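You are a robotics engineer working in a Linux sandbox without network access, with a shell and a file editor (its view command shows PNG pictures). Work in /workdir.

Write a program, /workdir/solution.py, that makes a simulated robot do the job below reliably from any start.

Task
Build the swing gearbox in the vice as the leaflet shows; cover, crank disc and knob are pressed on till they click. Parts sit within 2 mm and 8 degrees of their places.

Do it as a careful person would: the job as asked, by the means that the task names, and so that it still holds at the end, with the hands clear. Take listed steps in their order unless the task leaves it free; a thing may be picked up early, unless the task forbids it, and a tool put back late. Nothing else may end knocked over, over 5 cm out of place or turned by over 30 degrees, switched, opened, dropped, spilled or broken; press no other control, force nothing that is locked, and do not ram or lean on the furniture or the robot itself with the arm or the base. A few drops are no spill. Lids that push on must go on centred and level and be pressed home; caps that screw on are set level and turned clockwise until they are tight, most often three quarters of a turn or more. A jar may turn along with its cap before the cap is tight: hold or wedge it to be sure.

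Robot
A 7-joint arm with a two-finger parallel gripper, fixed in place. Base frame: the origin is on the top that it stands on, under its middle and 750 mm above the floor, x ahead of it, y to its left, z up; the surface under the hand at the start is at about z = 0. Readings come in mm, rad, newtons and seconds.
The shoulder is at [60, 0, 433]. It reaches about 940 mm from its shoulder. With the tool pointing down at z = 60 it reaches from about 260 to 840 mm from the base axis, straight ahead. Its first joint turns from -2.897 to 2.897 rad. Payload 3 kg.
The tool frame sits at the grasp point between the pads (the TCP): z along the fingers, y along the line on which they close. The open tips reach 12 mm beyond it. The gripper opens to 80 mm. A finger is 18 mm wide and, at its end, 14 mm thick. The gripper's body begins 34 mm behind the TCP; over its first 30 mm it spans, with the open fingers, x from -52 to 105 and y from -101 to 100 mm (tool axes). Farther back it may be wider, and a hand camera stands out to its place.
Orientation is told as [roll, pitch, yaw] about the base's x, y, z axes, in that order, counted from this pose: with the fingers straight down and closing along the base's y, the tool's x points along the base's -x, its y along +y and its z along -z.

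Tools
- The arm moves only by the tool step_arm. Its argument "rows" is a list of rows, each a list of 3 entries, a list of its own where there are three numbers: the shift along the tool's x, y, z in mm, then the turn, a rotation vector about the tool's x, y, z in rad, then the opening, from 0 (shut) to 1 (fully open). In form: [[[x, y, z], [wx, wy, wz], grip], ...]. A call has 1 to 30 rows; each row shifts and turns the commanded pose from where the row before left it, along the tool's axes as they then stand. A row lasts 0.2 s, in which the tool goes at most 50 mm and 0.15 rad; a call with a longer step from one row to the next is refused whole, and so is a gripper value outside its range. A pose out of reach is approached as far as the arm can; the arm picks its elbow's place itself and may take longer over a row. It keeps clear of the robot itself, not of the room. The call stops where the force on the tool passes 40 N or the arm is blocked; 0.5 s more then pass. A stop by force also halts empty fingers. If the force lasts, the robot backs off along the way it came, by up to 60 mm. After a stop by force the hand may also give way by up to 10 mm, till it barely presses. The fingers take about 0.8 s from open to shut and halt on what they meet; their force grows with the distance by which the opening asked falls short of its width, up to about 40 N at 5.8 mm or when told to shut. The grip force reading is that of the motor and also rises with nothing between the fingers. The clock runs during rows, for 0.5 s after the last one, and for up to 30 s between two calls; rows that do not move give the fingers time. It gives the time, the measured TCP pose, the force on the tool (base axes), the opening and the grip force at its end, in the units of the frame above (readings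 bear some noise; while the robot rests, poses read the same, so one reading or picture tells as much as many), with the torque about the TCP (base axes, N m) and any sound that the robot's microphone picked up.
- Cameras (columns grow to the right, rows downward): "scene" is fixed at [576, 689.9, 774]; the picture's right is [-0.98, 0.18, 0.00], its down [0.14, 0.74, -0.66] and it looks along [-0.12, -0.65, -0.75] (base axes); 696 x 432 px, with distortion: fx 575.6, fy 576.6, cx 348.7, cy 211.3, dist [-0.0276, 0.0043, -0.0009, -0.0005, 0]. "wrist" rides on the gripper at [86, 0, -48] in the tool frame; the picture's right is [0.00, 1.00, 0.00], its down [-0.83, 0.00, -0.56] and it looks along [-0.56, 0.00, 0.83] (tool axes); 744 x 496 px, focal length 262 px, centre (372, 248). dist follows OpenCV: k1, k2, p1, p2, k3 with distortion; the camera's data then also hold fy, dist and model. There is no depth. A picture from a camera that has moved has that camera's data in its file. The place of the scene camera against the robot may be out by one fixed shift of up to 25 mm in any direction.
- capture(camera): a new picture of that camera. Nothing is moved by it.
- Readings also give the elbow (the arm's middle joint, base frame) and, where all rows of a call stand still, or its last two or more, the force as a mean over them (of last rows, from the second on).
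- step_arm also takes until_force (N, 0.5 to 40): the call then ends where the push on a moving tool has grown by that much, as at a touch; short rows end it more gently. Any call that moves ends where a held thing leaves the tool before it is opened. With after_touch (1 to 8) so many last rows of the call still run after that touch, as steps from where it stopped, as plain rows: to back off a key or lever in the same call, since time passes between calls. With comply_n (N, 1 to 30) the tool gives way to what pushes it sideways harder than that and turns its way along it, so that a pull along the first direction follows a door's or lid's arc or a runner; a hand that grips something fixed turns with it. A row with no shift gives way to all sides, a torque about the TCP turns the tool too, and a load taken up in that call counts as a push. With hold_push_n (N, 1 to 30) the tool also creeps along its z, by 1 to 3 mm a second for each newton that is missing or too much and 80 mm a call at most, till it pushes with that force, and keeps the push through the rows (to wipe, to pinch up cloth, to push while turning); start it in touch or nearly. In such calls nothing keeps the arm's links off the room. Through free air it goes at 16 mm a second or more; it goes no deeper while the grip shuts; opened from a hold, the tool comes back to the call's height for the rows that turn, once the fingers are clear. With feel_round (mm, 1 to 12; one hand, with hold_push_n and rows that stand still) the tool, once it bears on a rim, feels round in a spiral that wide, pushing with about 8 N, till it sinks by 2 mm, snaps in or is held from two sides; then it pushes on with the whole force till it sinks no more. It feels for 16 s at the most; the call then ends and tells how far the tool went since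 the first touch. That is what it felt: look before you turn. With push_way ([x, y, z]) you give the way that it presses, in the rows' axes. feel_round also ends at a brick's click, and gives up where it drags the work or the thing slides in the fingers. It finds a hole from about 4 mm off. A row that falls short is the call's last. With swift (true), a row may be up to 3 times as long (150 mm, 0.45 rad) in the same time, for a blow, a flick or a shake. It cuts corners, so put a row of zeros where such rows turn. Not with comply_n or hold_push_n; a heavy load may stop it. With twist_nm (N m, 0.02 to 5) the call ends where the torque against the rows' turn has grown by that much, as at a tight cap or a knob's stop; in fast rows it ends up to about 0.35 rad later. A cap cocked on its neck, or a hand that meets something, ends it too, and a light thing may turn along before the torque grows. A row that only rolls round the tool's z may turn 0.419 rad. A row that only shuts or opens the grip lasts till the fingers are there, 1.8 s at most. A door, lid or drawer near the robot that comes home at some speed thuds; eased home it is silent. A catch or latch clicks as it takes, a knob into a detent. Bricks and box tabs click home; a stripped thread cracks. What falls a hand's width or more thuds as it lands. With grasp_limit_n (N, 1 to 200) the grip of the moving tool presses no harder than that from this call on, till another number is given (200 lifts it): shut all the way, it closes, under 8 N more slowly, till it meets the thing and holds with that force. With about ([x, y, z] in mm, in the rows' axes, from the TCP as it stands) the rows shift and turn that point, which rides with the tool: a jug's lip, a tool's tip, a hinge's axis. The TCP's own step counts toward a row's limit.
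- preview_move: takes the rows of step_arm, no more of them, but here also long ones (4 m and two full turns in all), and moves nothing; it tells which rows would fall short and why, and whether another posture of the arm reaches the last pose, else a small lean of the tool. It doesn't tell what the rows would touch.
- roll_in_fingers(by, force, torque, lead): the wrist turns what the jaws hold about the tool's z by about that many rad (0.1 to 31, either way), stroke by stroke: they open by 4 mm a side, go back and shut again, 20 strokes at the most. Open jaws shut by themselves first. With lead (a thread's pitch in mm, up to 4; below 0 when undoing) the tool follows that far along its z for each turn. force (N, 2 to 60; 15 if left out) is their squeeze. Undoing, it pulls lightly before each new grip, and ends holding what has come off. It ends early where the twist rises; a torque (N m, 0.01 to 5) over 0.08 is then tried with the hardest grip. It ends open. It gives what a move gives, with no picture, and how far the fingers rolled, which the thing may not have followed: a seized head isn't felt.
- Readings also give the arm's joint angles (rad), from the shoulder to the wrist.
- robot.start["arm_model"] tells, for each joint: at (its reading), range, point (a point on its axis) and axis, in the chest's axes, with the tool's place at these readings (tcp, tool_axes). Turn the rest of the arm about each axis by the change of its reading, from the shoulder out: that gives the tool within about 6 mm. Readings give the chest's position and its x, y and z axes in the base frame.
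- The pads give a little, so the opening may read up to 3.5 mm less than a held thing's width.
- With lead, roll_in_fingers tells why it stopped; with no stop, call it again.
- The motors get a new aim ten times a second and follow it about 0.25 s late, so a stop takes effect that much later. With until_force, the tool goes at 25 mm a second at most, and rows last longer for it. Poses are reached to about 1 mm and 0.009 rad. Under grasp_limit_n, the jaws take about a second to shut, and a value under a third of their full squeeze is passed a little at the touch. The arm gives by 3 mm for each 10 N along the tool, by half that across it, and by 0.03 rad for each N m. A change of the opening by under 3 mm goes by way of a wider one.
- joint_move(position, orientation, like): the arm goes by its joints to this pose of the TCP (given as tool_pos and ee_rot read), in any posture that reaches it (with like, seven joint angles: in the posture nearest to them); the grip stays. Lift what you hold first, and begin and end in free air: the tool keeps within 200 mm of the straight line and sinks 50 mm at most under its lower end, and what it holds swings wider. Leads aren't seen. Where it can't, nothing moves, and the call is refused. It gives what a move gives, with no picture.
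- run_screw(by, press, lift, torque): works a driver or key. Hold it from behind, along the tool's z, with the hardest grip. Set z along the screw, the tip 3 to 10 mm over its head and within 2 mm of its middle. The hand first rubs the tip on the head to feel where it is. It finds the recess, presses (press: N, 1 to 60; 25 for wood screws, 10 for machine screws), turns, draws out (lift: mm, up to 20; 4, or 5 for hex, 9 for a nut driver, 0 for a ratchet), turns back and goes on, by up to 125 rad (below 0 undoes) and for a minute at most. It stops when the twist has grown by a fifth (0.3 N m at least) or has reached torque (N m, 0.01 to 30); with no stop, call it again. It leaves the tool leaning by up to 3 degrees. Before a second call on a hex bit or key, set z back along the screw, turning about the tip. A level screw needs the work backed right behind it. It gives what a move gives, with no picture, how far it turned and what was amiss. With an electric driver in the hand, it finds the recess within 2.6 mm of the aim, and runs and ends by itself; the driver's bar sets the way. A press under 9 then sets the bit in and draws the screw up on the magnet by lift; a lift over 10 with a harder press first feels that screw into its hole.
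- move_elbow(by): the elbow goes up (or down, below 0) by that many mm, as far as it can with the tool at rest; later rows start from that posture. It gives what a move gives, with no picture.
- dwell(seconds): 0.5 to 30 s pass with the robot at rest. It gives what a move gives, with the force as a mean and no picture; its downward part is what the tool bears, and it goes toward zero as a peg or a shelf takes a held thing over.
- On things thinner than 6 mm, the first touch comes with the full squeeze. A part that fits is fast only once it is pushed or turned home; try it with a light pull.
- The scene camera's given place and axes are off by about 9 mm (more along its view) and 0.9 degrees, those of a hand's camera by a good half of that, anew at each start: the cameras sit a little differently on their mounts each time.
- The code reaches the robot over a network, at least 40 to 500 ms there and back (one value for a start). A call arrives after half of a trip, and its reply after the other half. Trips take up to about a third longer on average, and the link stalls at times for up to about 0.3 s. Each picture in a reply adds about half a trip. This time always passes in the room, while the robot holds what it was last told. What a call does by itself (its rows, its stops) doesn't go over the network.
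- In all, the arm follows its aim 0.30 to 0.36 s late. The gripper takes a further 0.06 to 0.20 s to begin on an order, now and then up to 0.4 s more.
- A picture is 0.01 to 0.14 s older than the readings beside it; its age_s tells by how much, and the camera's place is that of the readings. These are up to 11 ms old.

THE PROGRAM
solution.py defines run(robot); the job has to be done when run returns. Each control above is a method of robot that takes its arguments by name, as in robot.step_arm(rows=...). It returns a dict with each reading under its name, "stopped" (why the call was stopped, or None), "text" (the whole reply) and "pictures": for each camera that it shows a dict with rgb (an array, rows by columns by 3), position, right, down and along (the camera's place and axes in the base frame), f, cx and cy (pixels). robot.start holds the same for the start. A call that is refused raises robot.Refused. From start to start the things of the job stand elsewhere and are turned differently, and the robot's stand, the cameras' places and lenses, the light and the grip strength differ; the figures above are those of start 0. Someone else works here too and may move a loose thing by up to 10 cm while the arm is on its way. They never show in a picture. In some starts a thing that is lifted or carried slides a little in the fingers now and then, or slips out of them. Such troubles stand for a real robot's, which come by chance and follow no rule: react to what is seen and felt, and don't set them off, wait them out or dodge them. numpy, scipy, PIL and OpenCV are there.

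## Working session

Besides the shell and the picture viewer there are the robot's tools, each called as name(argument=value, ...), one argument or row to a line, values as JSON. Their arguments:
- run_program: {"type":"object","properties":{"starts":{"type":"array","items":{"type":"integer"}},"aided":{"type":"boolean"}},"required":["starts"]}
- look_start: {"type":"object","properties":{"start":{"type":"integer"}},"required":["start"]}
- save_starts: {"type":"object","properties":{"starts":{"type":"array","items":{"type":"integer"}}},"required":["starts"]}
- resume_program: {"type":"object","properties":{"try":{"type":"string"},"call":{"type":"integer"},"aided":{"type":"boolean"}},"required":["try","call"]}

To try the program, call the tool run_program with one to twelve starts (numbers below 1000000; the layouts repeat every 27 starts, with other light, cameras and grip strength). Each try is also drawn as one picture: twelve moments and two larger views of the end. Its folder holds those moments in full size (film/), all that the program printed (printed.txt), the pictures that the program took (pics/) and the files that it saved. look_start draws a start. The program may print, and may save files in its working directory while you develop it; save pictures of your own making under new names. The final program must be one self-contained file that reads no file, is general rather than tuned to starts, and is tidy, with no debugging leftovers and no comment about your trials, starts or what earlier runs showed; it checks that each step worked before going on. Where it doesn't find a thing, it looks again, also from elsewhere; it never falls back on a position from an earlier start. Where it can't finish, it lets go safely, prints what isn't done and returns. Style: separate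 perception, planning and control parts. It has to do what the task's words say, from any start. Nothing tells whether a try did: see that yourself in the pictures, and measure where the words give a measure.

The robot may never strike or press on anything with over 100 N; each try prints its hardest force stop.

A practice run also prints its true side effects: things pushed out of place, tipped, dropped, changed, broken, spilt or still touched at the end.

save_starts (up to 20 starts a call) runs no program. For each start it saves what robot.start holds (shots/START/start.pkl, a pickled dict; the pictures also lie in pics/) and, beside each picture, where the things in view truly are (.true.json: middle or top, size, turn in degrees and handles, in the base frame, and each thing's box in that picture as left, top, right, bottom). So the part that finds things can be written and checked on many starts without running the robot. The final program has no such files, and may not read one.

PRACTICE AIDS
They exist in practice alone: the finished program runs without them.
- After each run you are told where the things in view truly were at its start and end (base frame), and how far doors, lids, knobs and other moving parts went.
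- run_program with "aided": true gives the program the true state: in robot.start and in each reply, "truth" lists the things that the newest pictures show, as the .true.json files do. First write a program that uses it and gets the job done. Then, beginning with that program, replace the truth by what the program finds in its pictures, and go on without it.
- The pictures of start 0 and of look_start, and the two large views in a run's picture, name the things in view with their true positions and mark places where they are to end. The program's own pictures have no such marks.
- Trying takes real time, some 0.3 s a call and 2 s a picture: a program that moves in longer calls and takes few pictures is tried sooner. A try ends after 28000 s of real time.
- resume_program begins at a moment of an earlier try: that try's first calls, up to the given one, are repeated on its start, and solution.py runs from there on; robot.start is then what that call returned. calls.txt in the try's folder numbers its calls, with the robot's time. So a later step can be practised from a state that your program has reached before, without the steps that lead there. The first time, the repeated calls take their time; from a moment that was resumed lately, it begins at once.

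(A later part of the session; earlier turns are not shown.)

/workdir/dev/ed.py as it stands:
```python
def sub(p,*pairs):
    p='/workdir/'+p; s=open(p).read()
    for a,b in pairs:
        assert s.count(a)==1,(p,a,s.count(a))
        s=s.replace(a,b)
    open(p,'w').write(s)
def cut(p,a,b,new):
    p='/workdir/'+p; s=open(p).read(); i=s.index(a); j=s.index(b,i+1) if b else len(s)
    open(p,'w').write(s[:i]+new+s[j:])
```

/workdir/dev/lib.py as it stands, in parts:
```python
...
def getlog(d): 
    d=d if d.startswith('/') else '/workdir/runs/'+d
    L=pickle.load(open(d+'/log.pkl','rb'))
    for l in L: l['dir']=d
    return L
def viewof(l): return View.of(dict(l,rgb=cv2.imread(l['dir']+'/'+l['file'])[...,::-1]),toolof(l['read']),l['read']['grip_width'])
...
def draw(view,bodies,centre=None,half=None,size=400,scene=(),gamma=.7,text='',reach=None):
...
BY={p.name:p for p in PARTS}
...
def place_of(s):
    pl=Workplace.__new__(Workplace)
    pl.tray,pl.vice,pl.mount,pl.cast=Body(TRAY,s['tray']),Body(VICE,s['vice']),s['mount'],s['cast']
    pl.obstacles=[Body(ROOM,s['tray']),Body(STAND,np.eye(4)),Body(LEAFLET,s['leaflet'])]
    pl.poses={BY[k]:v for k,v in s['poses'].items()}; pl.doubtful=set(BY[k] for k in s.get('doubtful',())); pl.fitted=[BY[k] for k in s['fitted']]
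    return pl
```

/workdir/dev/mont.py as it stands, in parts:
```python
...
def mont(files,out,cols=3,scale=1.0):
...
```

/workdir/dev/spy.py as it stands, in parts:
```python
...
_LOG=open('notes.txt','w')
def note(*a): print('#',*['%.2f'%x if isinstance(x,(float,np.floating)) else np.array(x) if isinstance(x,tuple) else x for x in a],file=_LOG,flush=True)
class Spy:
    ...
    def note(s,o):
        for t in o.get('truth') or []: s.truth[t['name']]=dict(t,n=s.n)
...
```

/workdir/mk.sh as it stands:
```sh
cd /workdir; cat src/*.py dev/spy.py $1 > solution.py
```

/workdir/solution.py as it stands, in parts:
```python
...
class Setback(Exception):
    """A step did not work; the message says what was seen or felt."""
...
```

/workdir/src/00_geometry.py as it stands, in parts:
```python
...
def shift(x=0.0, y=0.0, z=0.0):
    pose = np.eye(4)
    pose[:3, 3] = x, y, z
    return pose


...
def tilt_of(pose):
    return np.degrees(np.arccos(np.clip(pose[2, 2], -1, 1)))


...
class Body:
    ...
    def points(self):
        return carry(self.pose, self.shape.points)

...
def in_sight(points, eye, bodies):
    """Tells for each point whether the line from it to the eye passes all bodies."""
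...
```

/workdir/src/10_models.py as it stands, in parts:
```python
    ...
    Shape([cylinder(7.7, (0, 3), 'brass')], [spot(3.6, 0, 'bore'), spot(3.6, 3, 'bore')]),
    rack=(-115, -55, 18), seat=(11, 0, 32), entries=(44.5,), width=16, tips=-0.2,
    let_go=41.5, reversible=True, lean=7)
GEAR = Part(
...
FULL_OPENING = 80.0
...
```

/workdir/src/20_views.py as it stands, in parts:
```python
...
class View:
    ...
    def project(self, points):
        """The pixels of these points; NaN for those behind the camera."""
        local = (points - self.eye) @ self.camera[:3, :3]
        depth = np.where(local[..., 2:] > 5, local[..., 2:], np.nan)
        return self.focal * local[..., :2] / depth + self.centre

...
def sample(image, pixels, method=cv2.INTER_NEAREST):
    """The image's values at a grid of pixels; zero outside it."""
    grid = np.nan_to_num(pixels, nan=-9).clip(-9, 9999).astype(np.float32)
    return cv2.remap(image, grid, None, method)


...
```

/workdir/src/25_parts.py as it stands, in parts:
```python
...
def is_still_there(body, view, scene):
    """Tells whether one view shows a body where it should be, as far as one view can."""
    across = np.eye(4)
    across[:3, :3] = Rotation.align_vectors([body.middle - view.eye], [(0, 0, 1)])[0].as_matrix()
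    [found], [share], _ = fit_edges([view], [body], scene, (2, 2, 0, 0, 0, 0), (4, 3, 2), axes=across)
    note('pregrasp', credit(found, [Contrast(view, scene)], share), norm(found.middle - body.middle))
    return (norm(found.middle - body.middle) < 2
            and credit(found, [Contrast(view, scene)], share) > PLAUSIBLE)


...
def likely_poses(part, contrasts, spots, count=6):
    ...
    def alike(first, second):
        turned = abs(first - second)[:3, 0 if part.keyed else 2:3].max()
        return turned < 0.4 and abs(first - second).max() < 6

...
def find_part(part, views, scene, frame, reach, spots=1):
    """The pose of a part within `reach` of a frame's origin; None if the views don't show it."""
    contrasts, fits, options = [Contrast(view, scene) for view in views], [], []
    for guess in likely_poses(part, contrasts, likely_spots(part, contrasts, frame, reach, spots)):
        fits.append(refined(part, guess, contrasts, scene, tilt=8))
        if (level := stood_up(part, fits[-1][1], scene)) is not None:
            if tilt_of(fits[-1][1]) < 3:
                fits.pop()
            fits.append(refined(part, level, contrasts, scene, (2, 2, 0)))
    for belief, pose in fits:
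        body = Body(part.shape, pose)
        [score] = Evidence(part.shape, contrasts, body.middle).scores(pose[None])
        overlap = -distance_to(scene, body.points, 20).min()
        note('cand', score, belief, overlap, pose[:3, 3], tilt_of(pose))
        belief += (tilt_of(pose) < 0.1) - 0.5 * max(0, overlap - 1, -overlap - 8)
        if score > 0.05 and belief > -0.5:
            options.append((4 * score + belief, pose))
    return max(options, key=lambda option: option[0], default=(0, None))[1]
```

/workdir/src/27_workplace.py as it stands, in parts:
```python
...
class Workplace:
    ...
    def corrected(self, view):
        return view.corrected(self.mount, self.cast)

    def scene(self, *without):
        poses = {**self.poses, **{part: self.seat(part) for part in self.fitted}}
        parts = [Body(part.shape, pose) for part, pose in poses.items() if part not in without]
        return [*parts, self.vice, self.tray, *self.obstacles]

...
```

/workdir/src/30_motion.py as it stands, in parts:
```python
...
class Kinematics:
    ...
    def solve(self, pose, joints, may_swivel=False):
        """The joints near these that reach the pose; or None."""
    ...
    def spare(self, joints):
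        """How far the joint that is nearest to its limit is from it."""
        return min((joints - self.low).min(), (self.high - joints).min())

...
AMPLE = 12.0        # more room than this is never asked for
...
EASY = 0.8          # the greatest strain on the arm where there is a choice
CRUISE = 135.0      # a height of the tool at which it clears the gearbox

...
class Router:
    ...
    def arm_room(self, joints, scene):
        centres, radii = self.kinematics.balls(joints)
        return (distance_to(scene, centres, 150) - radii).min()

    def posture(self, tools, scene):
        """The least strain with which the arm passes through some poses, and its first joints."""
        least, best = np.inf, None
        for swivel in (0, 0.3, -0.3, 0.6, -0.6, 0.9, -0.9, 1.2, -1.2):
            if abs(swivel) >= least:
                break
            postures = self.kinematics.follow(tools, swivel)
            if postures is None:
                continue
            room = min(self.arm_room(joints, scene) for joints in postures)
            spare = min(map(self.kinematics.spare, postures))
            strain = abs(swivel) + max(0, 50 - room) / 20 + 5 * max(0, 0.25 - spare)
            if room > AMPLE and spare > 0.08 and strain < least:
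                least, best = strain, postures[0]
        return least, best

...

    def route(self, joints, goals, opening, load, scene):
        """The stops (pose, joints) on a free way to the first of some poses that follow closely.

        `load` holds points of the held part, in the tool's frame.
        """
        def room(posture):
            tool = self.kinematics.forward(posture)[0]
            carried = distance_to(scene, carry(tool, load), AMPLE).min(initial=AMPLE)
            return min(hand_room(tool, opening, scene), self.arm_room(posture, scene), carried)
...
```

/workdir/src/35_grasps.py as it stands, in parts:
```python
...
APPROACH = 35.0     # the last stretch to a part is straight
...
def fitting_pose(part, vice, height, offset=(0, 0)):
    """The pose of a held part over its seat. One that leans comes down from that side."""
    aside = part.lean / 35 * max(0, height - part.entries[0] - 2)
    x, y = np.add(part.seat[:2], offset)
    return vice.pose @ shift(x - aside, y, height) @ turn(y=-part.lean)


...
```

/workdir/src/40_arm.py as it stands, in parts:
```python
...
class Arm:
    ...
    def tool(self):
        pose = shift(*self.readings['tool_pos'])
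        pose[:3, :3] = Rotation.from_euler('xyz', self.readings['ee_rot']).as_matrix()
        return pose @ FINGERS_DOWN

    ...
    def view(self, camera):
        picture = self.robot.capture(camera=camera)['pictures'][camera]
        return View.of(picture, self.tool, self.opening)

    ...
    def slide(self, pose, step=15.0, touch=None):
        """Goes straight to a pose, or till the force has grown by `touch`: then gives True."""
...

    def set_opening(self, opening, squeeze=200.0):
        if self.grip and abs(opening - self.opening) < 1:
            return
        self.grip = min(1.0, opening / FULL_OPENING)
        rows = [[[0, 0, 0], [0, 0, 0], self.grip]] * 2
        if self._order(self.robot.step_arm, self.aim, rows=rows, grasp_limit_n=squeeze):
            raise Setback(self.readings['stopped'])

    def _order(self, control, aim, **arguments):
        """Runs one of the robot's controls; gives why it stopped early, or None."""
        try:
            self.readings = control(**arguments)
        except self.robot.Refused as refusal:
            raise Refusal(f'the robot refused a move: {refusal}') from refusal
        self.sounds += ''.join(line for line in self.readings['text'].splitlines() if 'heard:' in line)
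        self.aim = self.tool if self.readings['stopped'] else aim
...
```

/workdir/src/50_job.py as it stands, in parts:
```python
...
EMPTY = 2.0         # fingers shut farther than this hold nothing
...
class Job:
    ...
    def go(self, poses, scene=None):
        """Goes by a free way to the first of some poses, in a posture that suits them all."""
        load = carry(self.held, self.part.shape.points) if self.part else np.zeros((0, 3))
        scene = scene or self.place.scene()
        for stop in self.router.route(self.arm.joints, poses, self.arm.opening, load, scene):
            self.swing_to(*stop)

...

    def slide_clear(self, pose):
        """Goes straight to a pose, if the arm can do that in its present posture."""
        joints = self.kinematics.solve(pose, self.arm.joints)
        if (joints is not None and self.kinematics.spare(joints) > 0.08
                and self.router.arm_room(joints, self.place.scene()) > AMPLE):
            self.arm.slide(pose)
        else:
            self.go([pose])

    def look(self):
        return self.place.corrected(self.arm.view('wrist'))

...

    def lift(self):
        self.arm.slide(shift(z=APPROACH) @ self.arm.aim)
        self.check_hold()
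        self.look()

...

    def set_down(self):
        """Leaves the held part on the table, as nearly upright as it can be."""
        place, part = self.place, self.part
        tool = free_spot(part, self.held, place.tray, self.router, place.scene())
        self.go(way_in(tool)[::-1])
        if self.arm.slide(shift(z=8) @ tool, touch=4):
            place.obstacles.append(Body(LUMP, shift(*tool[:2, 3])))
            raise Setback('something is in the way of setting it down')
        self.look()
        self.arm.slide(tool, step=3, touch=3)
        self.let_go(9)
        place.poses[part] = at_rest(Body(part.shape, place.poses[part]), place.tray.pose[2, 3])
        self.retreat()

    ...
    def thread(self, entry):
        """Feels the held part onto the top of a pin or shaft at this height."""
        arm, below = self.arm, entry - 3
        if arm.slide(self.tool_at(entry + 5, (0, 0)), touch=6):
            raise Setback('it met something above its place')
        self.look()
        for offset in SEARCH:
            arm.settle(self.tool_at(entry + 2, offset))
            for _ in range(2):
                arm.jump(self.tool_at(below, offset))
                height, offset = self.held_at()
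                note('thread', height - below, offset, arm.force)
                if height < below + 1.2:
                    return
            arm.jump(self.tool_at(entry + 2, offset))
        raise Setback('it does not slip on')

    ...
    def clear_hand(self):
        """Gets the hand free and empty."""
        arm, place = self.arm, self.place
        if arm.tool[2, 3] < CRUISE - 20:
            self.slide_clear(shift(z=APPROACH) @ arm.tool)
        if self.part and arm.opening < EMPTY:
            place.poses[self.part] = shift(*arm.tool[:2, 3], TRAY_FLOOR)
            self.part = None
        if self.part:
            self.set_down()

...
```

```bash
cd /workdir && cat > /tmp/e1.py <<'E'
from ed import *
sub('src/10_models.py',('tips=-0.2,\n    let_go=41.5, reversible=True, lean=7)','tips=0,\n    let_go=42.4, reversible=True, lean=5)'))
sub('src/35_grasps.py',('part.lean / 35 *','part.lean / 28 *'))
sub('src/40_arm.py',('''    def set_opening(self, opening, squeeze=200.0):
        if self.grip and abs(opening - self.opening) < 1:
            return
        self.grip = min(1.0, opening / FULL_OPENING)
        rows = [[[0, 0, 0], [0, 0, 0], self.grip]] * 2
        if self._order(self.robot.step_arm, self.aim, rows=rows, grasp_limit_n=squeeze):
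            raise Setback(self.readings['stopped'])
''','''    def set_opening(self, opening, squeeze=200.0):
        """Moves the fingers. If they jam as they spread, they draw back, and it gives False."""
        opening = np.clip(opening, 0, FULL_OPENING)
        if self.grip and abs(opening - self.opening) < 1:
            return True
        self.grip = float(opening / FULL_OPENING)
        rows = [[[0, 0, 0], [0, 0, 0], self.grip]] * 2
        for _ in range(3):
            if self._order(self.robot.step_arm, self.aim, rows=rows, grasp_limit_n=squeeze):
                raise Setback(self.readings['stopped'])
            if self.opening > opening - 2:
                return True
        self.set_opening(self.opening - 6)
        return False
'''))
E
./py /tmp/e1.py; grep -n "aside" runs/031_start12/solution.py | head -3; cat > /tmp/t.py <<'E'
import glob,re
for f in sorted(glob.glob('/workdir/runs/03[013]_*/notes.txt')):
    L=[l for l in open(f) if ' w ' in l]; o=[]
    for a,b,c in zip(L,L[1:],L[2:]):
        w=lambda l: float(re.search(r' w (\S+)',l)[1])
        if 'let_go/set_opening' in b: o.append('%.1f+%.1f/%.1f'%(w(a),w(b)-w(a),w(c)-w(a)))
        if 'look_at/set_opening' in b and w(b)<78.5: o.append('FULL %.1f'%w(b))
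    print(f[14:26],*o)
E
./py /tmp/t.py
```

```text
996:        """The joints for a pose with the elbow up and swung aside by `swivel`; or None."""
1211:    aside = part.lean / 20 * max(0, height - part.entries[0] - 2)
1213:    return vice.pose @ shift(x - aside, y, height) @ turn(y=-part.lean)
030_start10/ 14.2+4.1/4.6 11.8+9.0/9.0 7.1+6.7/6.7 5.0+6.8/6.8 27.5+7.2/7.2 10.7+7.0/7.0 49.1+7.2/7.2 20.6+9.5/9.5 20.4+7.4/7.4 15.4+9.5/9.5 15.7+7.0/7.0
030_start11/ 13.9+5.2/5.2 6.9+6.8/6.8 4.8+6.9/6.9 27.6+7.0/7.0 11.0+6.7/6.7 49.2+7.0/7.0 20.9+9.1/12.7 21.1+8.7/8.7 20.6+6.9/6.9 15.6+7.3/7.3
030_start12/
030_start13/ 13.9+3.8/3.8 6.6+7.2/7.2 4.9+7.1/7.1 27.5+7.0/7.0 10.4+6.9/6.9 49.3+7.0/7.0 20.9+9.1/9.1 20.5+7.0/7.0 15.4+7.1/7.1
030_start15/ 14.0+3.9/3.9 12.3+8.8/8.8 6.9+6.9/6.9 5.1+7.4/7.4 28.3+6.6/6.6 10.5+6.9/6.9 49.5+6.7/6.7 20.7+7.1/7.1
030_start16/ 14.0+3.8/4.0 7.0+6.8/6.8 5.2+6.8/6.8 27.7+6.7/6.7 10.7+6.9/6.9 49.3+7.2/7.2 21.2+8.9/8.9 20.5+7.4/7.4 15.8+6.8/6.8
030_start17/ 14.1+4.4/4.8 12.1+8.9/8.9 7.2+6.5/6.5 5.2+6.9/6.9
030_start18/ 14.4+3.8/4.3 12.3+8.6/8.6 6.8+7.3/7.3 5.0+6.9/6.9 27.9+6.8/6.8 10.4+6.7/6.7 49.3+7.0/7.0 20.8+6.7/6.7 15.8+9.1/9.1 15.8+7.0/7.0
030_start7/n 13.8+4.0/4.0 12.0+9.1/9.1 7.3+6.7/6.7 5.1+7.2/7.2 27.7+7.3/7.3 10.6+7.0/7.0 49.6+7.0/7.0 20.8+7.2/7.2 15.7+7.0/7.0
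030_start8/n 13.9+5.2/5.2 7.0+6.6/6.6 5.2+7.0/7.0 28.0+6.8/6.8 10.0+7.1/7.1 49.3+7.1/7.1 21.0+9.2/9.2 20.6+7.2/7.2 11.7+9.2/17.5 15.3+9.1/9.1 15.6+6.9/6.9
031_start12/
031_start17/ 14.2+4.3/5.1 12.3+8.8/8.8 7.1+6.9/6.9 5.3+7.0/7.0 27.6+6.8/6.8 10.7+6.7/6.7 49.5+6.8/6.8 20.7+7.1/7.1 15.7+7.0/7.0
031_start19/ 13.8+4.1/4.1 6.8+7.1/7.1 5.2+6.8/6.8 27.8+6.9/6.9 10.5+6.8/6.8 49.6+6.9/6.9 20.7+8.9/8.9 20.7+6.9/6.9 15.8+7.0/7.0
031_start20/ 14.5+5.1/5.2 6.9+6.9/6.9 5.3+6.9/6.9 28.2+6.9/6.9 10.6+6.9/6.9 49.2+7.1/7.1 20.8+6.6/6.6 15.8+7.2/7.2
031_start21/ 14.0+3.9/3.9 6.6+7.2/7.2 4.9+7.0/7.0 27.7+7.0/7.0 10.3+7.3/7.3 49.2+7.1/7.1 20.8+6.4/6.4 15.4+9.0/9.0 15.8+7.1/7.1
031_start22/ 13.6+4.3/4.3 6.7+6.9/6.9 4.9+6.8/6.8 27.6+7.0/7.0 10.5+7.2/7.2 49.1+7.1/7.1 20.5+7.0/7.0 15.5+6.9/6.9
031_start23/ 14.2+4.5/4.8 12.5+8.6/8.6 7.2+6.9/6.9 5.4+6.8/6.8 27.7+6.9/6.9 10.7+7.0/7.0 49.4+7.1/7.1 21.2+9.0/9.0 20.5+7.3/7.3 15.8+7.0/7.0
031_start24/ 13.7+4.3/4.4 12.1+9.1/9.1 6.8+6.9/6.9 5.3+6.9/6.9 27.6+7.1/7.1 10.6+7.0/7.0 49.4+6.8/6.8 20.5+9.0/9.0 20.8+6.9/6.9 15.6+7.1/7.1
031_start25/ 13.9+3.8/4.1 11.5+8.9/8.9 6.9+7.0/7.0 5.0+7.2/7.2 27.5+6.7/6.7 9.9+7.1/7.1 49.5+6.8/6.8 20.7+7.0/7.0 12.0+9.0/16.8 15.7+9.0/9.0 15.6+7.0/7.0
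031_start26/ 13.9+4.6/5.0 12.1+9.1/9.1 7.0+6.8/6.8 5.0+7.3/7.3 27.3+7.4/7.4 10.6+7.2/7.2 49.3+7.4/7.4 20.7+6.8/6.8 15.7+6.8/6.8
033_start12/ 14.2+4.3/4.3 6.9+6.9/6.9 5.1+6.9/6.9 27.5+6.8/6.8 10.3+7.2/7.2 49.2+7.2/7.2 20.6+7.1/7.1 16.0+6.7/6.7
033_start15/ 14.1+1.9/2.5 12.2+9.1/9.1 6.8+7.1/7.1 5.1+7.3/7.3 28.2+7.0/7.0 10.1+6.8/6.8 49.4+7.3/7.3 20.7+7.1/7.1 15.8+6.9/6.9
033_start18/ 14.8+0.9/4.1 6.9+6.9/6.9 5.2+6.7/6.7 27.6+7.0/7.0 10.3+6.7/6.7 49.3+6.8/6.8 20.7+6.9/6.9 15.7+7.3/7.3
033_start2/n 14.6+1.5/1.5 FULL 16.3
033_start5/n 14.3+4.4/4.9 6.9+7.0/7.0 5.2+6.8/6.8 27.7+6.9/6.9 10.2+7.1/7.1 49.3+7.3/7.3 20.8+9.1/9.1 20.6+9.1/9.1 20.9+6.7/6.7 15.7+6.9/6.9
033_start8/n 13.9+2.5/2.5 7.1+6.8/6.8 5.1+7.2/7.2 28.0+6.9/6.9 10.2+6.9/6.9 49.3+6.9/6.9 21.2+9.1/9.1 20.7+6.9/6.9 12.0+8.7/8.7 15.4+9.0/9.0 15.5+7.2/7.2
```

```bash
cd /workdir && cat > /tmp/e1.py <<'E'
from ed import *
sub('src/35_grasps.py',('part.lean / 28 *','part.lean / 25 *'))
sub('src/40_arm.py',('for _ in range(3):\n            if self._order(self.robot.step_arm, self.aim','for _ in range(2):\n            if self._order(self.robot.step_arm, self.aim'),('> opening - 2:','> opening - 1.5:'))
cut('src/50_job.py','    def slide_clear(','    def look(self)','')
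cut('src/50_job.py','    def lift(self):','    def set_down(','''    def draw_out(self, pose):
        """Draws the hand straight out; if something holds it back, the fingers leave that."""
        arm, start = self.arm, self.arm.tool
        if arm.slide(pose, touch=8) or norm(arm.force) > 8:
            arm.slide(start, step=5)
            if self.part:
                self.let_go(5)
            else:
                arm.set_opening(arm.opening - 4)
            raise Setback('something holds the hand back')

    def lift(self):
        self.draw_out(shift(z=APPROACH) @ self.arm.aim)
        self.check_hold()
        self.look()

    def retreat(self):
        self.draw_out(self.arm.aim @ shift(z=-APPROACH))

    def check_hold(self):
        if self.arm.opening < EMPTY:
            raise Setback('it slipped out of the fingers')

    def let_go(self, by):
        arm, width, pose = self.arm, self.arm.opening, self.arm.tool @ self.held
        if not arm.set_opening(width + by) and arm.opening > width - 1.5:
            raise Setback('the fingers cannot open')
        self.place.poses[self.part] = pose
        self.part = None

''')
sub('src/50_job.py',('''        if arm.tool[2, 3] < CRUISE - 20:
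            self.slide_clear(shift(z=APPROACH) @ arm.tool)
''','''        if arm.tool[2, 3] < CRUISE - 20:
            higher = shift(z=APPROACH) @ arm.tool
            if self.router.keeps_posture(arm.joints, higher, place.scene()):
                self.draw_out(higher)
            else:
                self.go([higher])
'''))
sub('src/30_motion.py',('''    def route(self, joints''','''    def keeps_posture(self, joints, pose, scene):
        """Tells whether the arm can go to a pose close by without changing its posture."""
        joints = self.kinematics.solve(pose, joints)
        return (joints is not None and self.kinematics.spare(joints) > LEAST_SPARE
                and self.arm_room(joints, scene) > AMPLE)

    def route(self, joints'''),('spare > 0.08 and','spare > LEAST_SPARE and'),('''CRUISE = 135.0''','''LEAST_SPARE = 0.08  # no joint goes nearer to its limit
CRUISE = 135.0'''))
E
./py /tmp/e1.py; sh mk.sh; grep -n "check_hold" src/*.py; grep -v -e "^ \[" -e "cand" runs/033_start5/notes.txt | grep -B12 -A8 SETBACK | cut -c1-200
```

```text
src/50_job.py:186:        self.check_hold()
src/50_job.py:192:    def check_hold(self):
126 204s fetch/approach/set_opening [-72.6  31.4  98.1] y110 F [ 0.  0. -1.] w 23.4 q3 -0.0 
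127 208s fetch/approach/go/swing_to/jump [-114.8   60.7   63.3] y-150 F [1. 1. 0.] w 23.4 q3 0.0 
128 fetch/approach/look x039.png
# pregrasp 2.41 0.05
129 210s fetch/grip/slide [-114.9   60.6   31.6] y-150 F [ 0.  0. -1.] w 23.4 q3 0.0 
130 212s fetch/grip/settle/jump [-114.9   60.4   28.4] y-150 F [0. 0. 0.] w 23.4 q3 0.0 
131 214s fetch/grip/set_opening [-115.    60.3   28.5] y-150 F [-1. -1. -0.] w 10.7 q3 0.0 
132 fetch/grip/look x040.png
133 216s bring/lift/slide [-113.2   60.7   63.3] y-150 F [ 0. -0. -1.] w 10.7 q3 0.0 
134 bring/lift/look x041.png
135 218s bring/go/swing_to/jump [-113.    59.9   93.4] y-150 F [ 1. -0. -0.] w 10.7 q3 0.0 
136 220s bring/go/swing_to/jump [-12.9   0.2 115.1] y-150 F [1. 0. 1.] w 0.0 q3 0.0 the held thing left the tool; the commanded pose is now the measured one
# SETBACK clutch spring the held thing left the tool; the commanded pose is now the measured one
137 222s review/resurvey/survey/set_opening [-12.8   0.1 114.9] y-150 F [-0.  0.  1.] w 79.9 q3 0.0 
138 224s review/resurvey/survey/go/swing_to/jump [ 40.5  33.3 176. ] y-90 F [-1.  0. -0.] w 79.9 q3 -0.0 
139 review/resurvey/survey x042.png
140 227s review/resurvey/survey/go/swing_to/jump [   0.1 -124.5  193.8] y-90 F [-1.  0.  0.] w 79.9 q3 -0.0 
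141 review/resurvey/survey x043.png
142 230s review/resurvey/survey/go/swing_to/jump [ 90.8 -14.2 151.6] y165 F [ 1.  0. -1.] w 79.9 q3 -0.0 
143 review/resurvey/survey x044.png
144 233s review/resurvey/survey/go/swing_to/jump [-20.1  -1.4 145.8] y90 F [ 1. -0.  0.] w 79.9 q3 -0.0 
```

run_program(
  starts=[2,15,0,3,4,14],
  aided=true,
)

```text
start 2: the program ran to its end; ended at 554 s after 347 calls; force stops 0; side effects: none; picture: runs/034_start2/film.png
truly, at the start (base frame, mm): thrust washer middle [583.0, 286.0, 20.0], turned -135.0 degrees; crank gear middle [658.0, 382.0, 27.0], turned 56.0 degrees; clutch shaft middle [626.0, 244.0, 42.0], turned -135.0 degrees; worm wheel middle [679.0, 276.0, 20.0], turned -135.0 degrees; clutch spring middle [665.0, 205.0, 20.0], turned -135.0 degrees; gearbox cover middle [467.0, 35.0, 21.0], turned -135.0 degrees; crank disc middle [332.0, 17.0, 8.0], turned 170.0 degrees; pull knob middle [562.0, 109.0, 19.0], turned -127.0 degrees; gearbox housing middle [535.0, 160.0, 35.0], turned -135.0 degrees; gearbox tray middle [541.0, 166.0, 11.0], turned -135.0 degrees
truly, at the end (base frame, mm): gearbox cover middle [541.0, 166.0, 67.0], turned -135.0 degrees; crank disc middle [533.0, 158.0, 76.0], turned -135.0 degrees; pull knob middle [550.0, 175.0, 90.0], turned -123.0 degrees; gearbox housing middle [535.0, 160.0, 35.0], turned -135.0 degrees; gearbox tray middle [541.0, 166.0, 11.0], turned -135.0 degrees
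crank gear: the held thing left the tool; the commanded pose is now the measured o
The gearbox is built.

start 15: the program ran to its end; ended at 412 s after 277 calls; force stops 0; side effects: none; picture: runs/034_start15/film.png
truly, at the start (base frame, mm): thrust washer middle [513.0, 216.0, 20.0], turned -135.0 degrees; crank gear middle [556.0, 66.0, 31.0], turned -103.0 degrees; clutch shaft middle [555.0, 173.0, 42.0], turned -135.0 degrees; worm wheel middle [608.0, 205.0, 20.0], turned -135.0 degrees; clutch spring middle [594.0, 134.0, 20.0], turned -135.0 degrees; gearbox cover middle [396.0, -35.0, 21.0], turned -135.0 degrees; crank disc middle [652.0, 174.0, 16.0], turned -112.0 degrees; pull knob middle [349.0, 31.0, 19.0], turned 136.0 degrees; gearbox housing middle [465.0, 90.0, 35.0], turned -135.0 degrees; gearbox tray middle [470.0, 95.0, 11.0], turned -135.0 degrees
truly, at the end (base frame, mm): clutch shaft middle [478.0, 104.0, 60.0], turned -145.0 degrees; gearbox cover middle [470.0, 95.0, 67.0], turned -135.0 degrees; crank disc middle [462.0, 87.0, 76.0], turned -133.0 degrees; pull knob middle [478.0, 104.0, 90.0], turned -148.0 degrees; gearbox housing middle [464.0, 89.0, 35.0], turned -135.0 degrees; gearbox tray middle [470.0, 95.0, 11.0], turned -135.0 degrees
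The gearbox is built.

start 0: the program ran to its end; ended at 367 s after 238 calls; force stops 0; side effects: none; picture: runs/034_start0/film.png
truly, at the start (base frame, mm): thrust washer middle [583.0, 286.0, 20.0], turned -135.0 degrees; crank gear middle [351.0, 190.0, 21.0], turned -141.0 degrees; clutch shaft middle [626.0, 244.0, 42.0], turned -135.0 degrees; worm wheel middle [679.0, 276.0, 20.0], turned -135.0 degrees; clutch spring middle [665.0, 205.0, 20.0], turned -135.0 degrees; gearbox cover middle [467.0, 35.0, 21.0], turned -135.0 degrees; crank disc middle [631.0, 165.0, 16.0], turned -175.0 degrees; pull knob middle [521.0, 326.0, 11.0], turned -154.0 degrees; gearbox housing middle [535.0, 160.0, 35.0], turned -135.0 degrees; gearbox tray middle [541.0, 166.0, 11.0], turned -135.0 degrees
truly, at the end (base frame, mm): clutch shaft middle [549.0, 174.0, 60.0], turned -135.0 degrees; gearbox cover middle [539.0, 165.0, 67.0], turned -135.0 degrees; crank disc middle [531.0, 157.0, 76.0], turned -135.0 degrees; pull knob middle [549.0, 174.0, 90.0], turned -168.0 degrees; gearbox housing middle [534.0, 159.0, 35.0], turned -135.0 degrees; gearbox tray middle [541.0, 166.0, 11.0], turned -135.0 degrees
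The gearbox is built.

start 3: the program ran to its end; ended at 511 s after 326 calls; force stops 0; side effects: none; picture: runs/034_start3/film.png
truly, at the start (base frame, mm): thrust washer middle [548.0, 251.0, 20.0], turned -135.0 degrees; crank gear middle [733.0, 182.0, 21.0], turned -93.0 degrees; clutch shaft middle [590.0, 209.0, 42.0], turned -135.0 degrees; worm wheel middle [643.0, 240.0, 20.0], turned -135.0 degrees; clutch spring middle [629.0, 170.0, 20.0], turned -135.0 degrees; gearbox cover middle [431.0, 0.0, 21.0], turned -135.0 degrees; crank disc middle [423.0, 211.0, 8.0], turned 119.0 degrees; pull knob middle [627.0, 97.0, 11.0], turned 161.0 degrees; gearbox housing middle [500.0, 125.0, 35.0], turned -135.0 degrees; gearbox tray middle [506.0, 131.0, 11.0], turned -135.0 degrees
truly, at the end (base frame, mm): crank gear middle [497.0, 122.0, 56.0], turned -88.0 degrees; clutch shaft middle [513.0, 139.0, 60.0], turned -135.0 degrees; gearbox cover middle [504.0, 130.0, 67.0], turned -135.0 degrees; crank disc middle [470.0, 170.0, 16.0], turned -101.0 degrees; pull knob middle [627.0, 97.0, 11.0], turned 161.0 degrees; gearbox housing middle [499.0, 124.0, 35.0], turned -135.0 degrees; gearbox tray middle [506.0, 131.0, 11.0], turned -135.0 degrees
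crank disc: the held thing left the tool; the commanded pose is now the measured o
crank disc: it is no longer where it was
crank disc: it is no longer where it was
crank disc: it is no longer where it was
Giving up: it is no longer where it was.
Not fitted: crank disc, pull knob.

start 4: the program ran to its end; ended at 533 s after 331 calls; force stops 0; side effects: none; picture: runs/034_start4/film.png
truly, at the start (base frame, mm): thrust washer middle [385.0, 160.0, 20.0], turned 0.0 degrees; crank gear middle [620.0, 335.0, 26.0], turned 33.0 degrees; clutch shaft middle [385.0, 220.0, 42.0], turned 0.0 degrees; worm wheel middle [325.0, 235.0, 20.0], turned 0.0 degrees; clutch spring middle [385.0, 275.0, 20.0], turned 0.0 degrees; gearbox cover middle [645.0, 255.0, 21.0], turned 0.0 degrees; crank disc middle [709.0, 305.0, 21.0], turned -68.0 degrees; pull knob middle [679.0, 100.0, 11.0], turned 131.0 degrees; gearbox housing middle [508.0, 215.0, 35.0], turned 0.0 degrees; gearbox tray middle [500.0, 215.0, 11.0], turned 0.0 degrees; gearbox leaflet middle [558.0, 502.0, 133.0], turned -8.0 degrees
truly, at the end (base frame, mm): clutch shaft middle [488.0, 215.0, 60.0], turned -50.0 degrees; gearbox cover middle [500.0, 215.0, 67.0], turned 0.0 degrees; crank disc middle [511.0, 215.0, 76.0], turned 2.0 degrees; pull knob middle [488.0, 215.0, 90.0], turned 153.0 degrees; gearbox housing middle [508.0, 215.0, 35.0], turned 0.0 degrees; gearbox tray middle [500.0, 215.0, 11.0], turned 0.0 degrees
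pull knob: it is no longer where it was
The gearbox is built.

start 14: the program ran to its end; ended at 351 s after 251 calls; force stops 0; side effects: none; picture: runs/034_start14/film.png
truly, at the start (base frame, mm): thrust washer middle [335.0, 210.0, 20.0], turned 0.0 degrees; crank gear middle [486.0, 144.0, 21.0], turned -60.0 degrees; clutch shaft middle [335.0, 270.0, 42.0], turned 0.0 degrees; worm wheel middle [275.0, 285.0, 20.0], turned 0.0 degrees; clutch spring middle [335.0, 325.0, 20.0], turned 0.0 degrees; gearbox cover middle [595.0, 305.0, 21.0], turned 0.0 degrees; crank disc middle [556.0, 121.0, 8.0], turned 176.0 degrees; pull knob middle [437.0, 362.0, 24.0], turned -91.0 degrees; gearbox housing middle [458.0, 265.0, 35.0], turned 0.0 degrees
truly, at the end (base frame, mm): clutch shaft middle [437.0, 265.0, 60.0], turned -10.0 degrees; gearbox cover middle [450.0, 265.0, 67.0], turned 0.0 degrees; crank disc middle [461.0, 265.0, 76.0], turned 1.0 degrees; pull knob middle [437.0, 265.0, 90.0], turned -126.0 degrees; gearbox housing middle [458.0, 265.0, 35.0], turned 0.0 degrees; gearbox tray middle [450.0, 265.0, 11.0], turned 0.0 degrees
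The gearbox is built.
```

```bash
cd /workdir && cat dev/t_loc.py loc.sh; ./py t_sum.py 034; grep -A200 -m1 SETBACK runs/034_start3/notes.txt | grep -e "^#" -e png | cut -c1-150 | head -70
```

```text
"""re-run find_part on the close views of runs; args: half runs..."""
import lib
from lib import *
runs=sorted(os.path.basename(d) for a in sys.argv[2:] for d in glob.glob('/workdir/runs/'+a+'*'))
OUT=[]; seen=set(); N=[]; lib.note=lambda *a: N.append(a); k=0; ONLY=os.environ.get('ONLY','')
for d in runs:
    L=getlog(d); I=[i for i,l in enumerate(L) if l['tag'].endswith('locate/look_at/look')]
    for j in range(0,len(I)-2,3):
        G=[L[i] for i in I[j:j+3]]; l=G[-1]; p=BY[l['part']]
        if ONLY and p.name.split()[1] not in ONLY: continue
        t=l['truth'][p.name]; key=(d,p.name,tuple(t['centre']))
        if d>='032' and (key in seen or norm(carry(l['state']['poses'][p.name],p.shape.middle)-t['centre'])>100): continue
        seen.add(key); k+=1
        if k%2!=int(sys.argv[1]): continue
        pl=place_of(l['state']); vs=[pl.corrected(viewof(x)) for x in G]; m=carry(pl.poses[p],p.shape.middle); t=l['truth'].get(p.name); N.clear()
        P=find_part(p,vs,pl.scene(p),shift(*m[:2]),(130,130),2)
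        tt=t.get('tilt',0); fold=lambda a: min(a,180-a) if p.reversible else a
        def err(P): return np.round([norm(boxc(Body(p.shape,P))-t['centre']+(0,0,0.5)),fold(tilt_of(P))-fold(tt),p.keyed*(tt<30)*wrapped(np.degrees(np.arctan2(P[1,0],P[0,0]))-t['yaw'])],1)
        good=lambda e: e[0]<2.2 and abs(e[1])<7 and abs(e[2])<6
        C=[(n[1:4],err(n[4]),n[4] is P) for n in N if n[0]=='cand']; OUT.append((d,I[j],p.name,norm(m-t['centre']),tt,C))
        if (P is None and norm(m-t['centre'])<100) or P is not None and (not good(err(P)) or tt==0 and tilt_of(P)>1):
            print(d[:3]+d[9:],I[j],p.name.split()[1],carry(inv(pl.vice.pose),t['centre']).round(),'tilt',tt,'off %.0f'%norm(m-t['centre']),*['got %s %s'%(np.round(c[0],1),c[1]) for c in C if c[2]],*['good %s'%np.round(c[0],1) for c in C if good(c[1])][:2])
pickle.dump(OUT,open(f'/tmp/loc{sys.argv[1]}.pkl','wb')); print(k,'cases')
cd /workdir; (./py t_loc.py 0 "$@" > /tmp/a & ./py t_loc.py 1 "$@" > /tmp/b; wait); sort /tmp/a /tmp/b
034_start0 n 8 xy 1.1 z 0.0..1.2 tilt 0 yaw 0 | thr 0 insp -0.5 pre 1.9 1.2 blue 0.89 snaps 3 F 2 ARM 99
034_start14 n 8 xy 1.2 z 0.0..1.2 tilt 0 yaw 1 | thr 0 insp -0.6 pre 1.2 0.8 blue 0.89 snaps 3 F 3 ARM 99
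034_start15 n 8 xy 1.5 z 0.0..1.2 tilt 0 yaw 2 | thr 0 insp -1.1 pre 1.7 0.6 blue 0.83 snaps 3 F 10 ARM 99
      # SAG [[0.2, 0.0], [0.8, 2.4], [-0.8, 3.7], [-0.8, 5.7]]
      # REFUSED joint_move it found no way there; nothing moved
034_start2 n 8 xy 1.0 z 0.0..1.2 tilt 0 yaw 0 | thr 0 insp -0.6 pre 0.6 0.5 blue 0.81 snaps 3 F 3 ARM 99
      # SETBACK crank gear the held thing left the tool; the commanded pose is now the measured one
034_start3 n 6 xy 1.1 z 0.0..1.2 tilt 0 yaw 0 | thr -2 insp -0.8 pre -3.3 0.5 blue 0.91 snaps 1 F 2 ARM 99
      # SAG [[0.6, 0.0], [0.0, 2.4], [0.7, 3.5], [-0.1, 5.8]]
      # SETBACK crank disc the held thing left the tool; the commanded pose is now the measured one
      # SETBACK crank disc it is no longer where it was
      # SETBACK crank disc it is no longer where it was
      # SETBACK crank disc it is no longer where it was
034_start4 n 8 xy 1.2 z 0.0..1.2 tilt 0 yaw 2 | thr 0 insp -1.3 pre -4.8 1.0 blue 0.88 snaps 3 F 6 ARM 99
      # SETBACK pull knob it is no longer where it was
# SETBACK crank disc the held thing left the tool; the commanded pose is now the measured one
234 review/resurvey/survey x067.png
236 review/resurvey/survey x068.png
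238 review/resurvey/survey x069.png
240 review/resurvey/survey x070.png
242 review/resurvey/survey x071.png
# rough vice [-1.96 -0.18] [-0.21 -0.06]
# vice 0.80 [-0.19 -0.11  0.  ] 0.22
244 locate/look_at/look x072.png
246 locate/look_at/look x073.png
248 locate/look_at/look x074.png
# cand 0.20 -0.06 3.82 [465.34 166.92  13.94] 89.17
# cand 0.19 -0.03 3.95 [464.72 168.21  13.12] 81.64
# cand 0.17 -0.47 3.92 [463.78 166.33  12.44] 90.86
# cand 0.19 -0.32 3.76 [466.35 166.62  15.69] 93.26
# cand 0.17 -0.42 1.23 [467.87 170.36  17.37] 74.79
# cand 0.19 -0.14 3.84 [465.59 166.16  13.03] 85.51
251 locate/resurvey/survey x075.png
253 locate/resurvey/survey x076.png
255 locate/resurvey/survey x077.png
257 locate/resurvey/survey x078.png
259 locate/resurvey/survey x079.png
# cand 0.71 2.87 -0.00 [469.68 170.16   8.19] 0.00
# cand 0.65 1.58 3.92 [468.46 171.47   8.76] 25.99
# cand 0.71 2.87 -0.00 [469.68 170.16   8.19] 0.00
# cand 0.68 1.73 3.92 [468.28 171.54   9.16] 30.69
# cand 0.65 1.77 2.37 [469.57 171.07   8.58] 15.36
# cand 0.71 2.87 -0.00 [469.68 170.16   8.19] 0.00
# cand 0.62 1.72 0.79 [469.98 169.83   8.65] 6.67
# cand 0.65 1.62 -0.00 [469.65 170.13   8.19] 0.00
261 locate/look_at/look x080.png
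263 locate/look_at/look x081.png
266 locate/look_at/look x082.png
# cand 0.42 0.54 3.95 [466.16 171.08  11.43] 51.48
# cand 0.42 0.16 3.83 [465.76 171.32  11.04] 54.70
# cand 0.45 1.84 -0.00 [469.77 170.08   8.19] 0.00
# cand 0.41 0.05 3.91 [466.95 172.1   10.33] 41.56
# cand 0.41 0.30 3.84 [465.18 169.85  10.87] 57.18
# cand 0.40 0.41 2.78 [470.3  171.77   9.63] 23.68
# grasp crank disc True 0.00 180.00
269 fetch/approach/look x083.png
# pregrasp -3.30 0.00
# SETBACK crank disc it is no longer where it was
273 review/resurvey/survey x084.png
275 review/resurvey/survey x085.png
277 review/resurvey/survey x086.png
279 review/resurvey/survey x087.png
281 review/resurvey/survey x088.png
# rough vice [-1.96 -0.18] [-0.43 -0.12]
# vice 0.81 [-0.4  -0.16  0.  ] 0.44
283 review/inspect/look_at/look x089.png
285 review/inspect/look_at/look x090.png
# vice 0.74 [-0.09  0.28  0.  ] 0.33
# inspect -0.31
# on seat gearbox cover [-0.02  0.25 -0.21] 0.44 0.00
287 locate/look_at/look x091.png
289 locate/look_at/look x092.png
292 locate/look_at/look x093.png
# cand 0.42 2.30 0.00 [469.71 170.07   8.19] 0.00
# cand 0.41 0.41 3.77 [465.7  170.01  11.49] 52.13
# cand 0.38 0.76 3.93 [467.13 173.09  11.04] 52.26
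# cand 0.41 1.22 0.84 [469.83 170.34   8.14] 4.24
# cand 0.38 1.29 0.00 [469.71 170.05   8.19] 0.00
# cand 0.37 0.97 0.91 [469.96 170.06   8.12] 4.52
# cand 0.37 1.18 0.00 [469.72 170.07   8.19] 0.00
# cand 0.34 -0.63 3.90 [463.18 171.56   9.43] 68.93
# grasp crank disc True 0.00 180.00
295 fetch/approach/look x094.png
# pregrasp -3.30 0.00
# SETBACK crank disc it is no longer where it was
```

```bash
cd /workdir && cat dev/mont.py dev/t_case.py; cat > dev/t_show.py <<'E'
from lib import *
ims=[]
for a in sys.argv[1:]:
    d,I=a.split(':'); L=getlog(d[:3]+'_start'+d[3:])
    for i in map(int,I.split(',')):
        l=L[i]; pl=place_of(l['state']); p=BY[l['part']]; v=pl.corrected(viewof(l))
        ims.append(draw(v,[],np.array(l['truth'][p.name]['centre']),int(os.environ.get('H',40)),300,text='%s:%d'%(d,i)))
mont(ims,4)
E
./py t_show.py 0343:72,73,74,80,81,82,83,91
```

```text
import sys, cv2, numpy as np
def mont(files,out,cols=3,scale=1.0):
    ims=[cv2.imread(f) if isinstance(f,str) else f for f in files]
    ims=[cv2.resize(i,None,fx=scale,fy=scale,interpolation=cv2.INTER_AREA if scale<1 else cv2.INTER_CUBIC) for i in ims]
    h=max(i.shape[0] for i in ims); w=max(i.shape[1] for i in ims)
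    rows=(len(ims)+cols-1)//cols
    M=np.zeros((rows*h,cols*w,3),np.uint8)
    for k,i in enumerate(ims):
        M[k//cols*h:k//cols*h+i.shape[0],k%cols*w:k%cols*w+i.shape[1]]=i
    cv2.imwrite(out,M)
if __name__=='__main__':
    mont(sys.argv[4:],sys.argv[1],int(sys.argv[2]),float(sys.argv[3]))
from lib import *
rows=[]
for a in sys.argv[1:]:
    d,i=a.split(':'); d=d[:3]+'_start'+d[3:]; L=getlog(d); G=L[int(i):int(i)+3]; l=G[-1]; p=BY[l['part']]; pl=place_of(l['state']); t=l['truth'][p.name]; c=np.array(t['centre']); sc=pl.scene(p)
    vs=[pl.corrected(viewof(x)) for x in G]; C=[Contrast(v,sc) for v in vs]; m=carry(pl.poses[p],p.shape.middle); row=[]
    P=shift(*c-(0,0,0.5))@shift(*-(p.shape.low+p.shape.high)/2)
    print(a,[(s-c).round() for s in likely_spots(p,C,shift(*m[:2]),(130,130),4)],'upright',Evidence(p.shape,C,c).scores(P[None]),'%.1f'%refined(p,P,C,sc)[0])
    for k in C:
        g=k.gain(p.core.solids[0].colour,np.mgrid[:744,:496].T); im=np.float32(np.dstack([(-g*40).clip(0,255),(g*120).clip(0,255),g*0]))
        row+=[draw(k.view,[],c,p.shape.radius+12,200),draw(replace(k.view,image=np.log(im+10)),[],c,p.shape.radius+12,200)]
    rows.append(np.hstack(row))
cv2.imwrite('/workdir/v/a.png',np.vstack(rows))Traceback (most recent call last):
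  File "/workdir/dev/t_show.py", line 8, in <module>
    mont(ims,4)
    ~~~~^^^^^^^
  File "/workdir/dev/mont.py", line 10, in mont
    cv2.imwrite(out,M)
    ~~~~~~~~~~~^^^^^^^
cv2.error: OpenCV(4.12.0) :-1: error: (-5:Bad argument) in function 'imwrite'
> Overload resolution failed:
>  - Expected 'filename' to be a str or path-like object
>  - Expected 'filename' to be a str or path-like object
```

View /workdir/v/a.png

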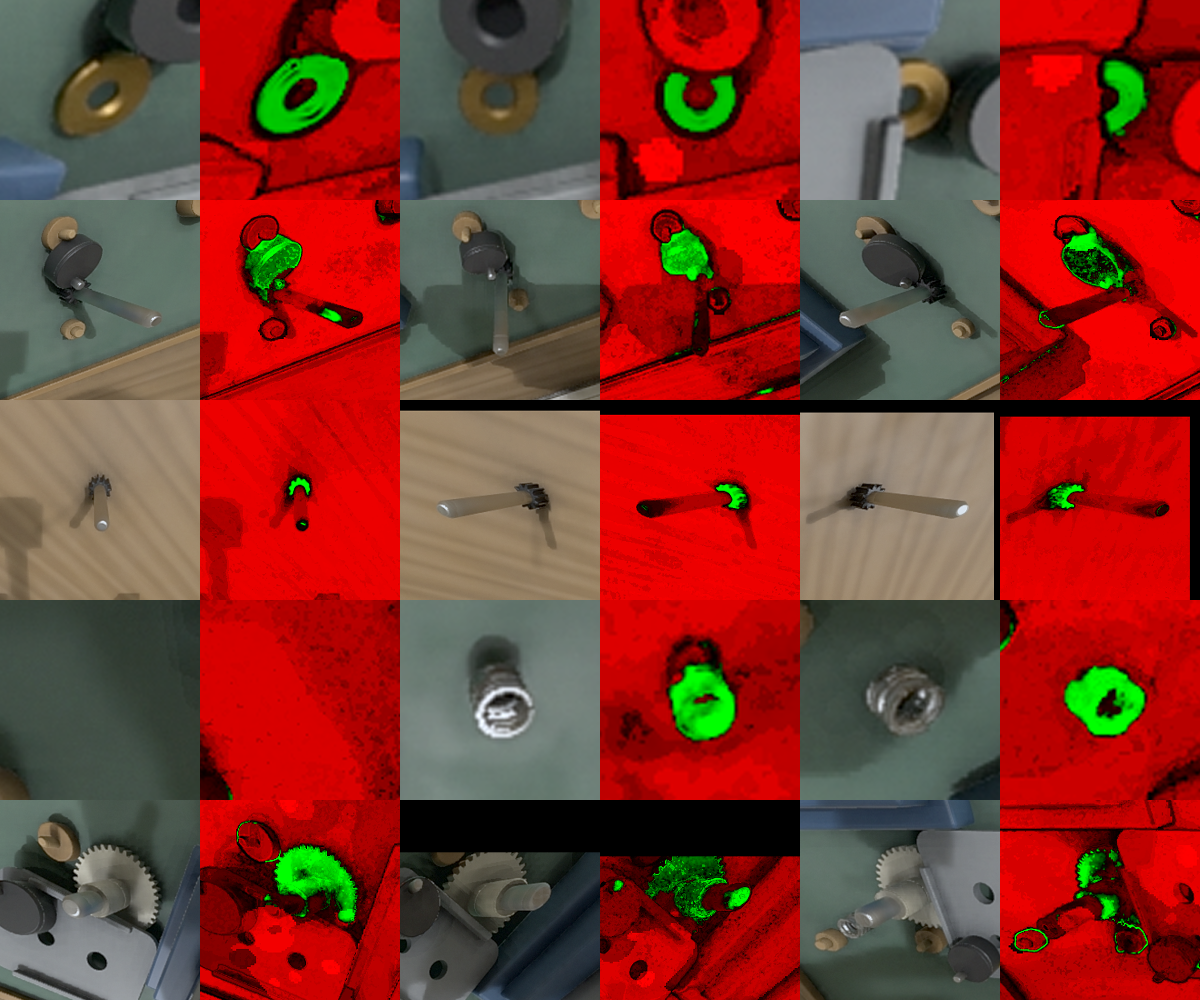

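```bash
cd /workdir && sed -i "s#^mont(ims,4)#mont(ims,'/workdir/v/a.png',4)#" dev/t_show.py && ./py t_show.py 0343:72,73,74,80,81,82,83,91
```

```text
(no output)
```

View /workdir/v/a.png

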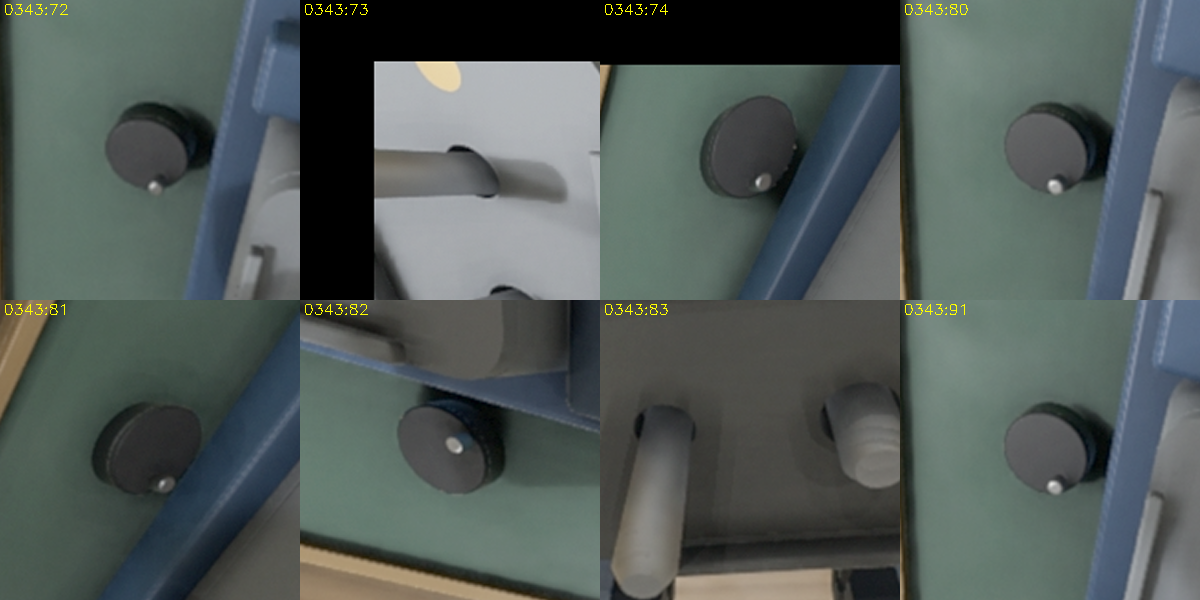

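```bash
cd /workdir && cat > /tmp/e1.py <<'E'
from ed import *
sub('src/25_parts.py',('''as far as one view can."""
''','''as far as one view can."""
    shown = sample(view.clear, view.project(body.points[None]))[0] * in_sight(body.points, view.eye, scene)
    if shown.mean() < 0.3:
        return True
'''),('''        turned = abs(first - second)[:3, 0 if part.keyed else 2:3].max()
''','''        spin_matters = part.flat_sided or part.keyed and tilt_of(first) < 20
        turned = abs(first - second)[:3, 0 if spin_matters else 2:3].max()
'''),("pose[:3, 3], tilt_of(pose))","pose)"))
sub('dev/spy.py',("def note(*a): print('#',*['%.2f'%x if","def note(*a): print('#',*[np.r_[x[:3,3],tilt_of(x)].round(1) if getattr(x,'shape',0)==(4,4) else '%.2f'%x if"))
E
./py /tmp/e1.py; time sh loc.sh 029 030 031 033 034
```

```text
03015 78 disc [12.  3. 75.] tilt 0 off 3
03112 14 washer [-108.  -57.   14.] tilt 90 off 9 got [0.2 0.6 1. ] [  3.3 -14.9  -0. ]
0332 18 washer [78. 51. 37.] tilt 3 off 84
0343 72 disc [ -5. -53.  16.] tilt 0 off 55 got [ 0.1  0.8 -0. ] [  0.7   0.  -88.4]
160 cases
160 cases
real	2m34.278s
user	4m59.212s
sys	0m2.721s
```

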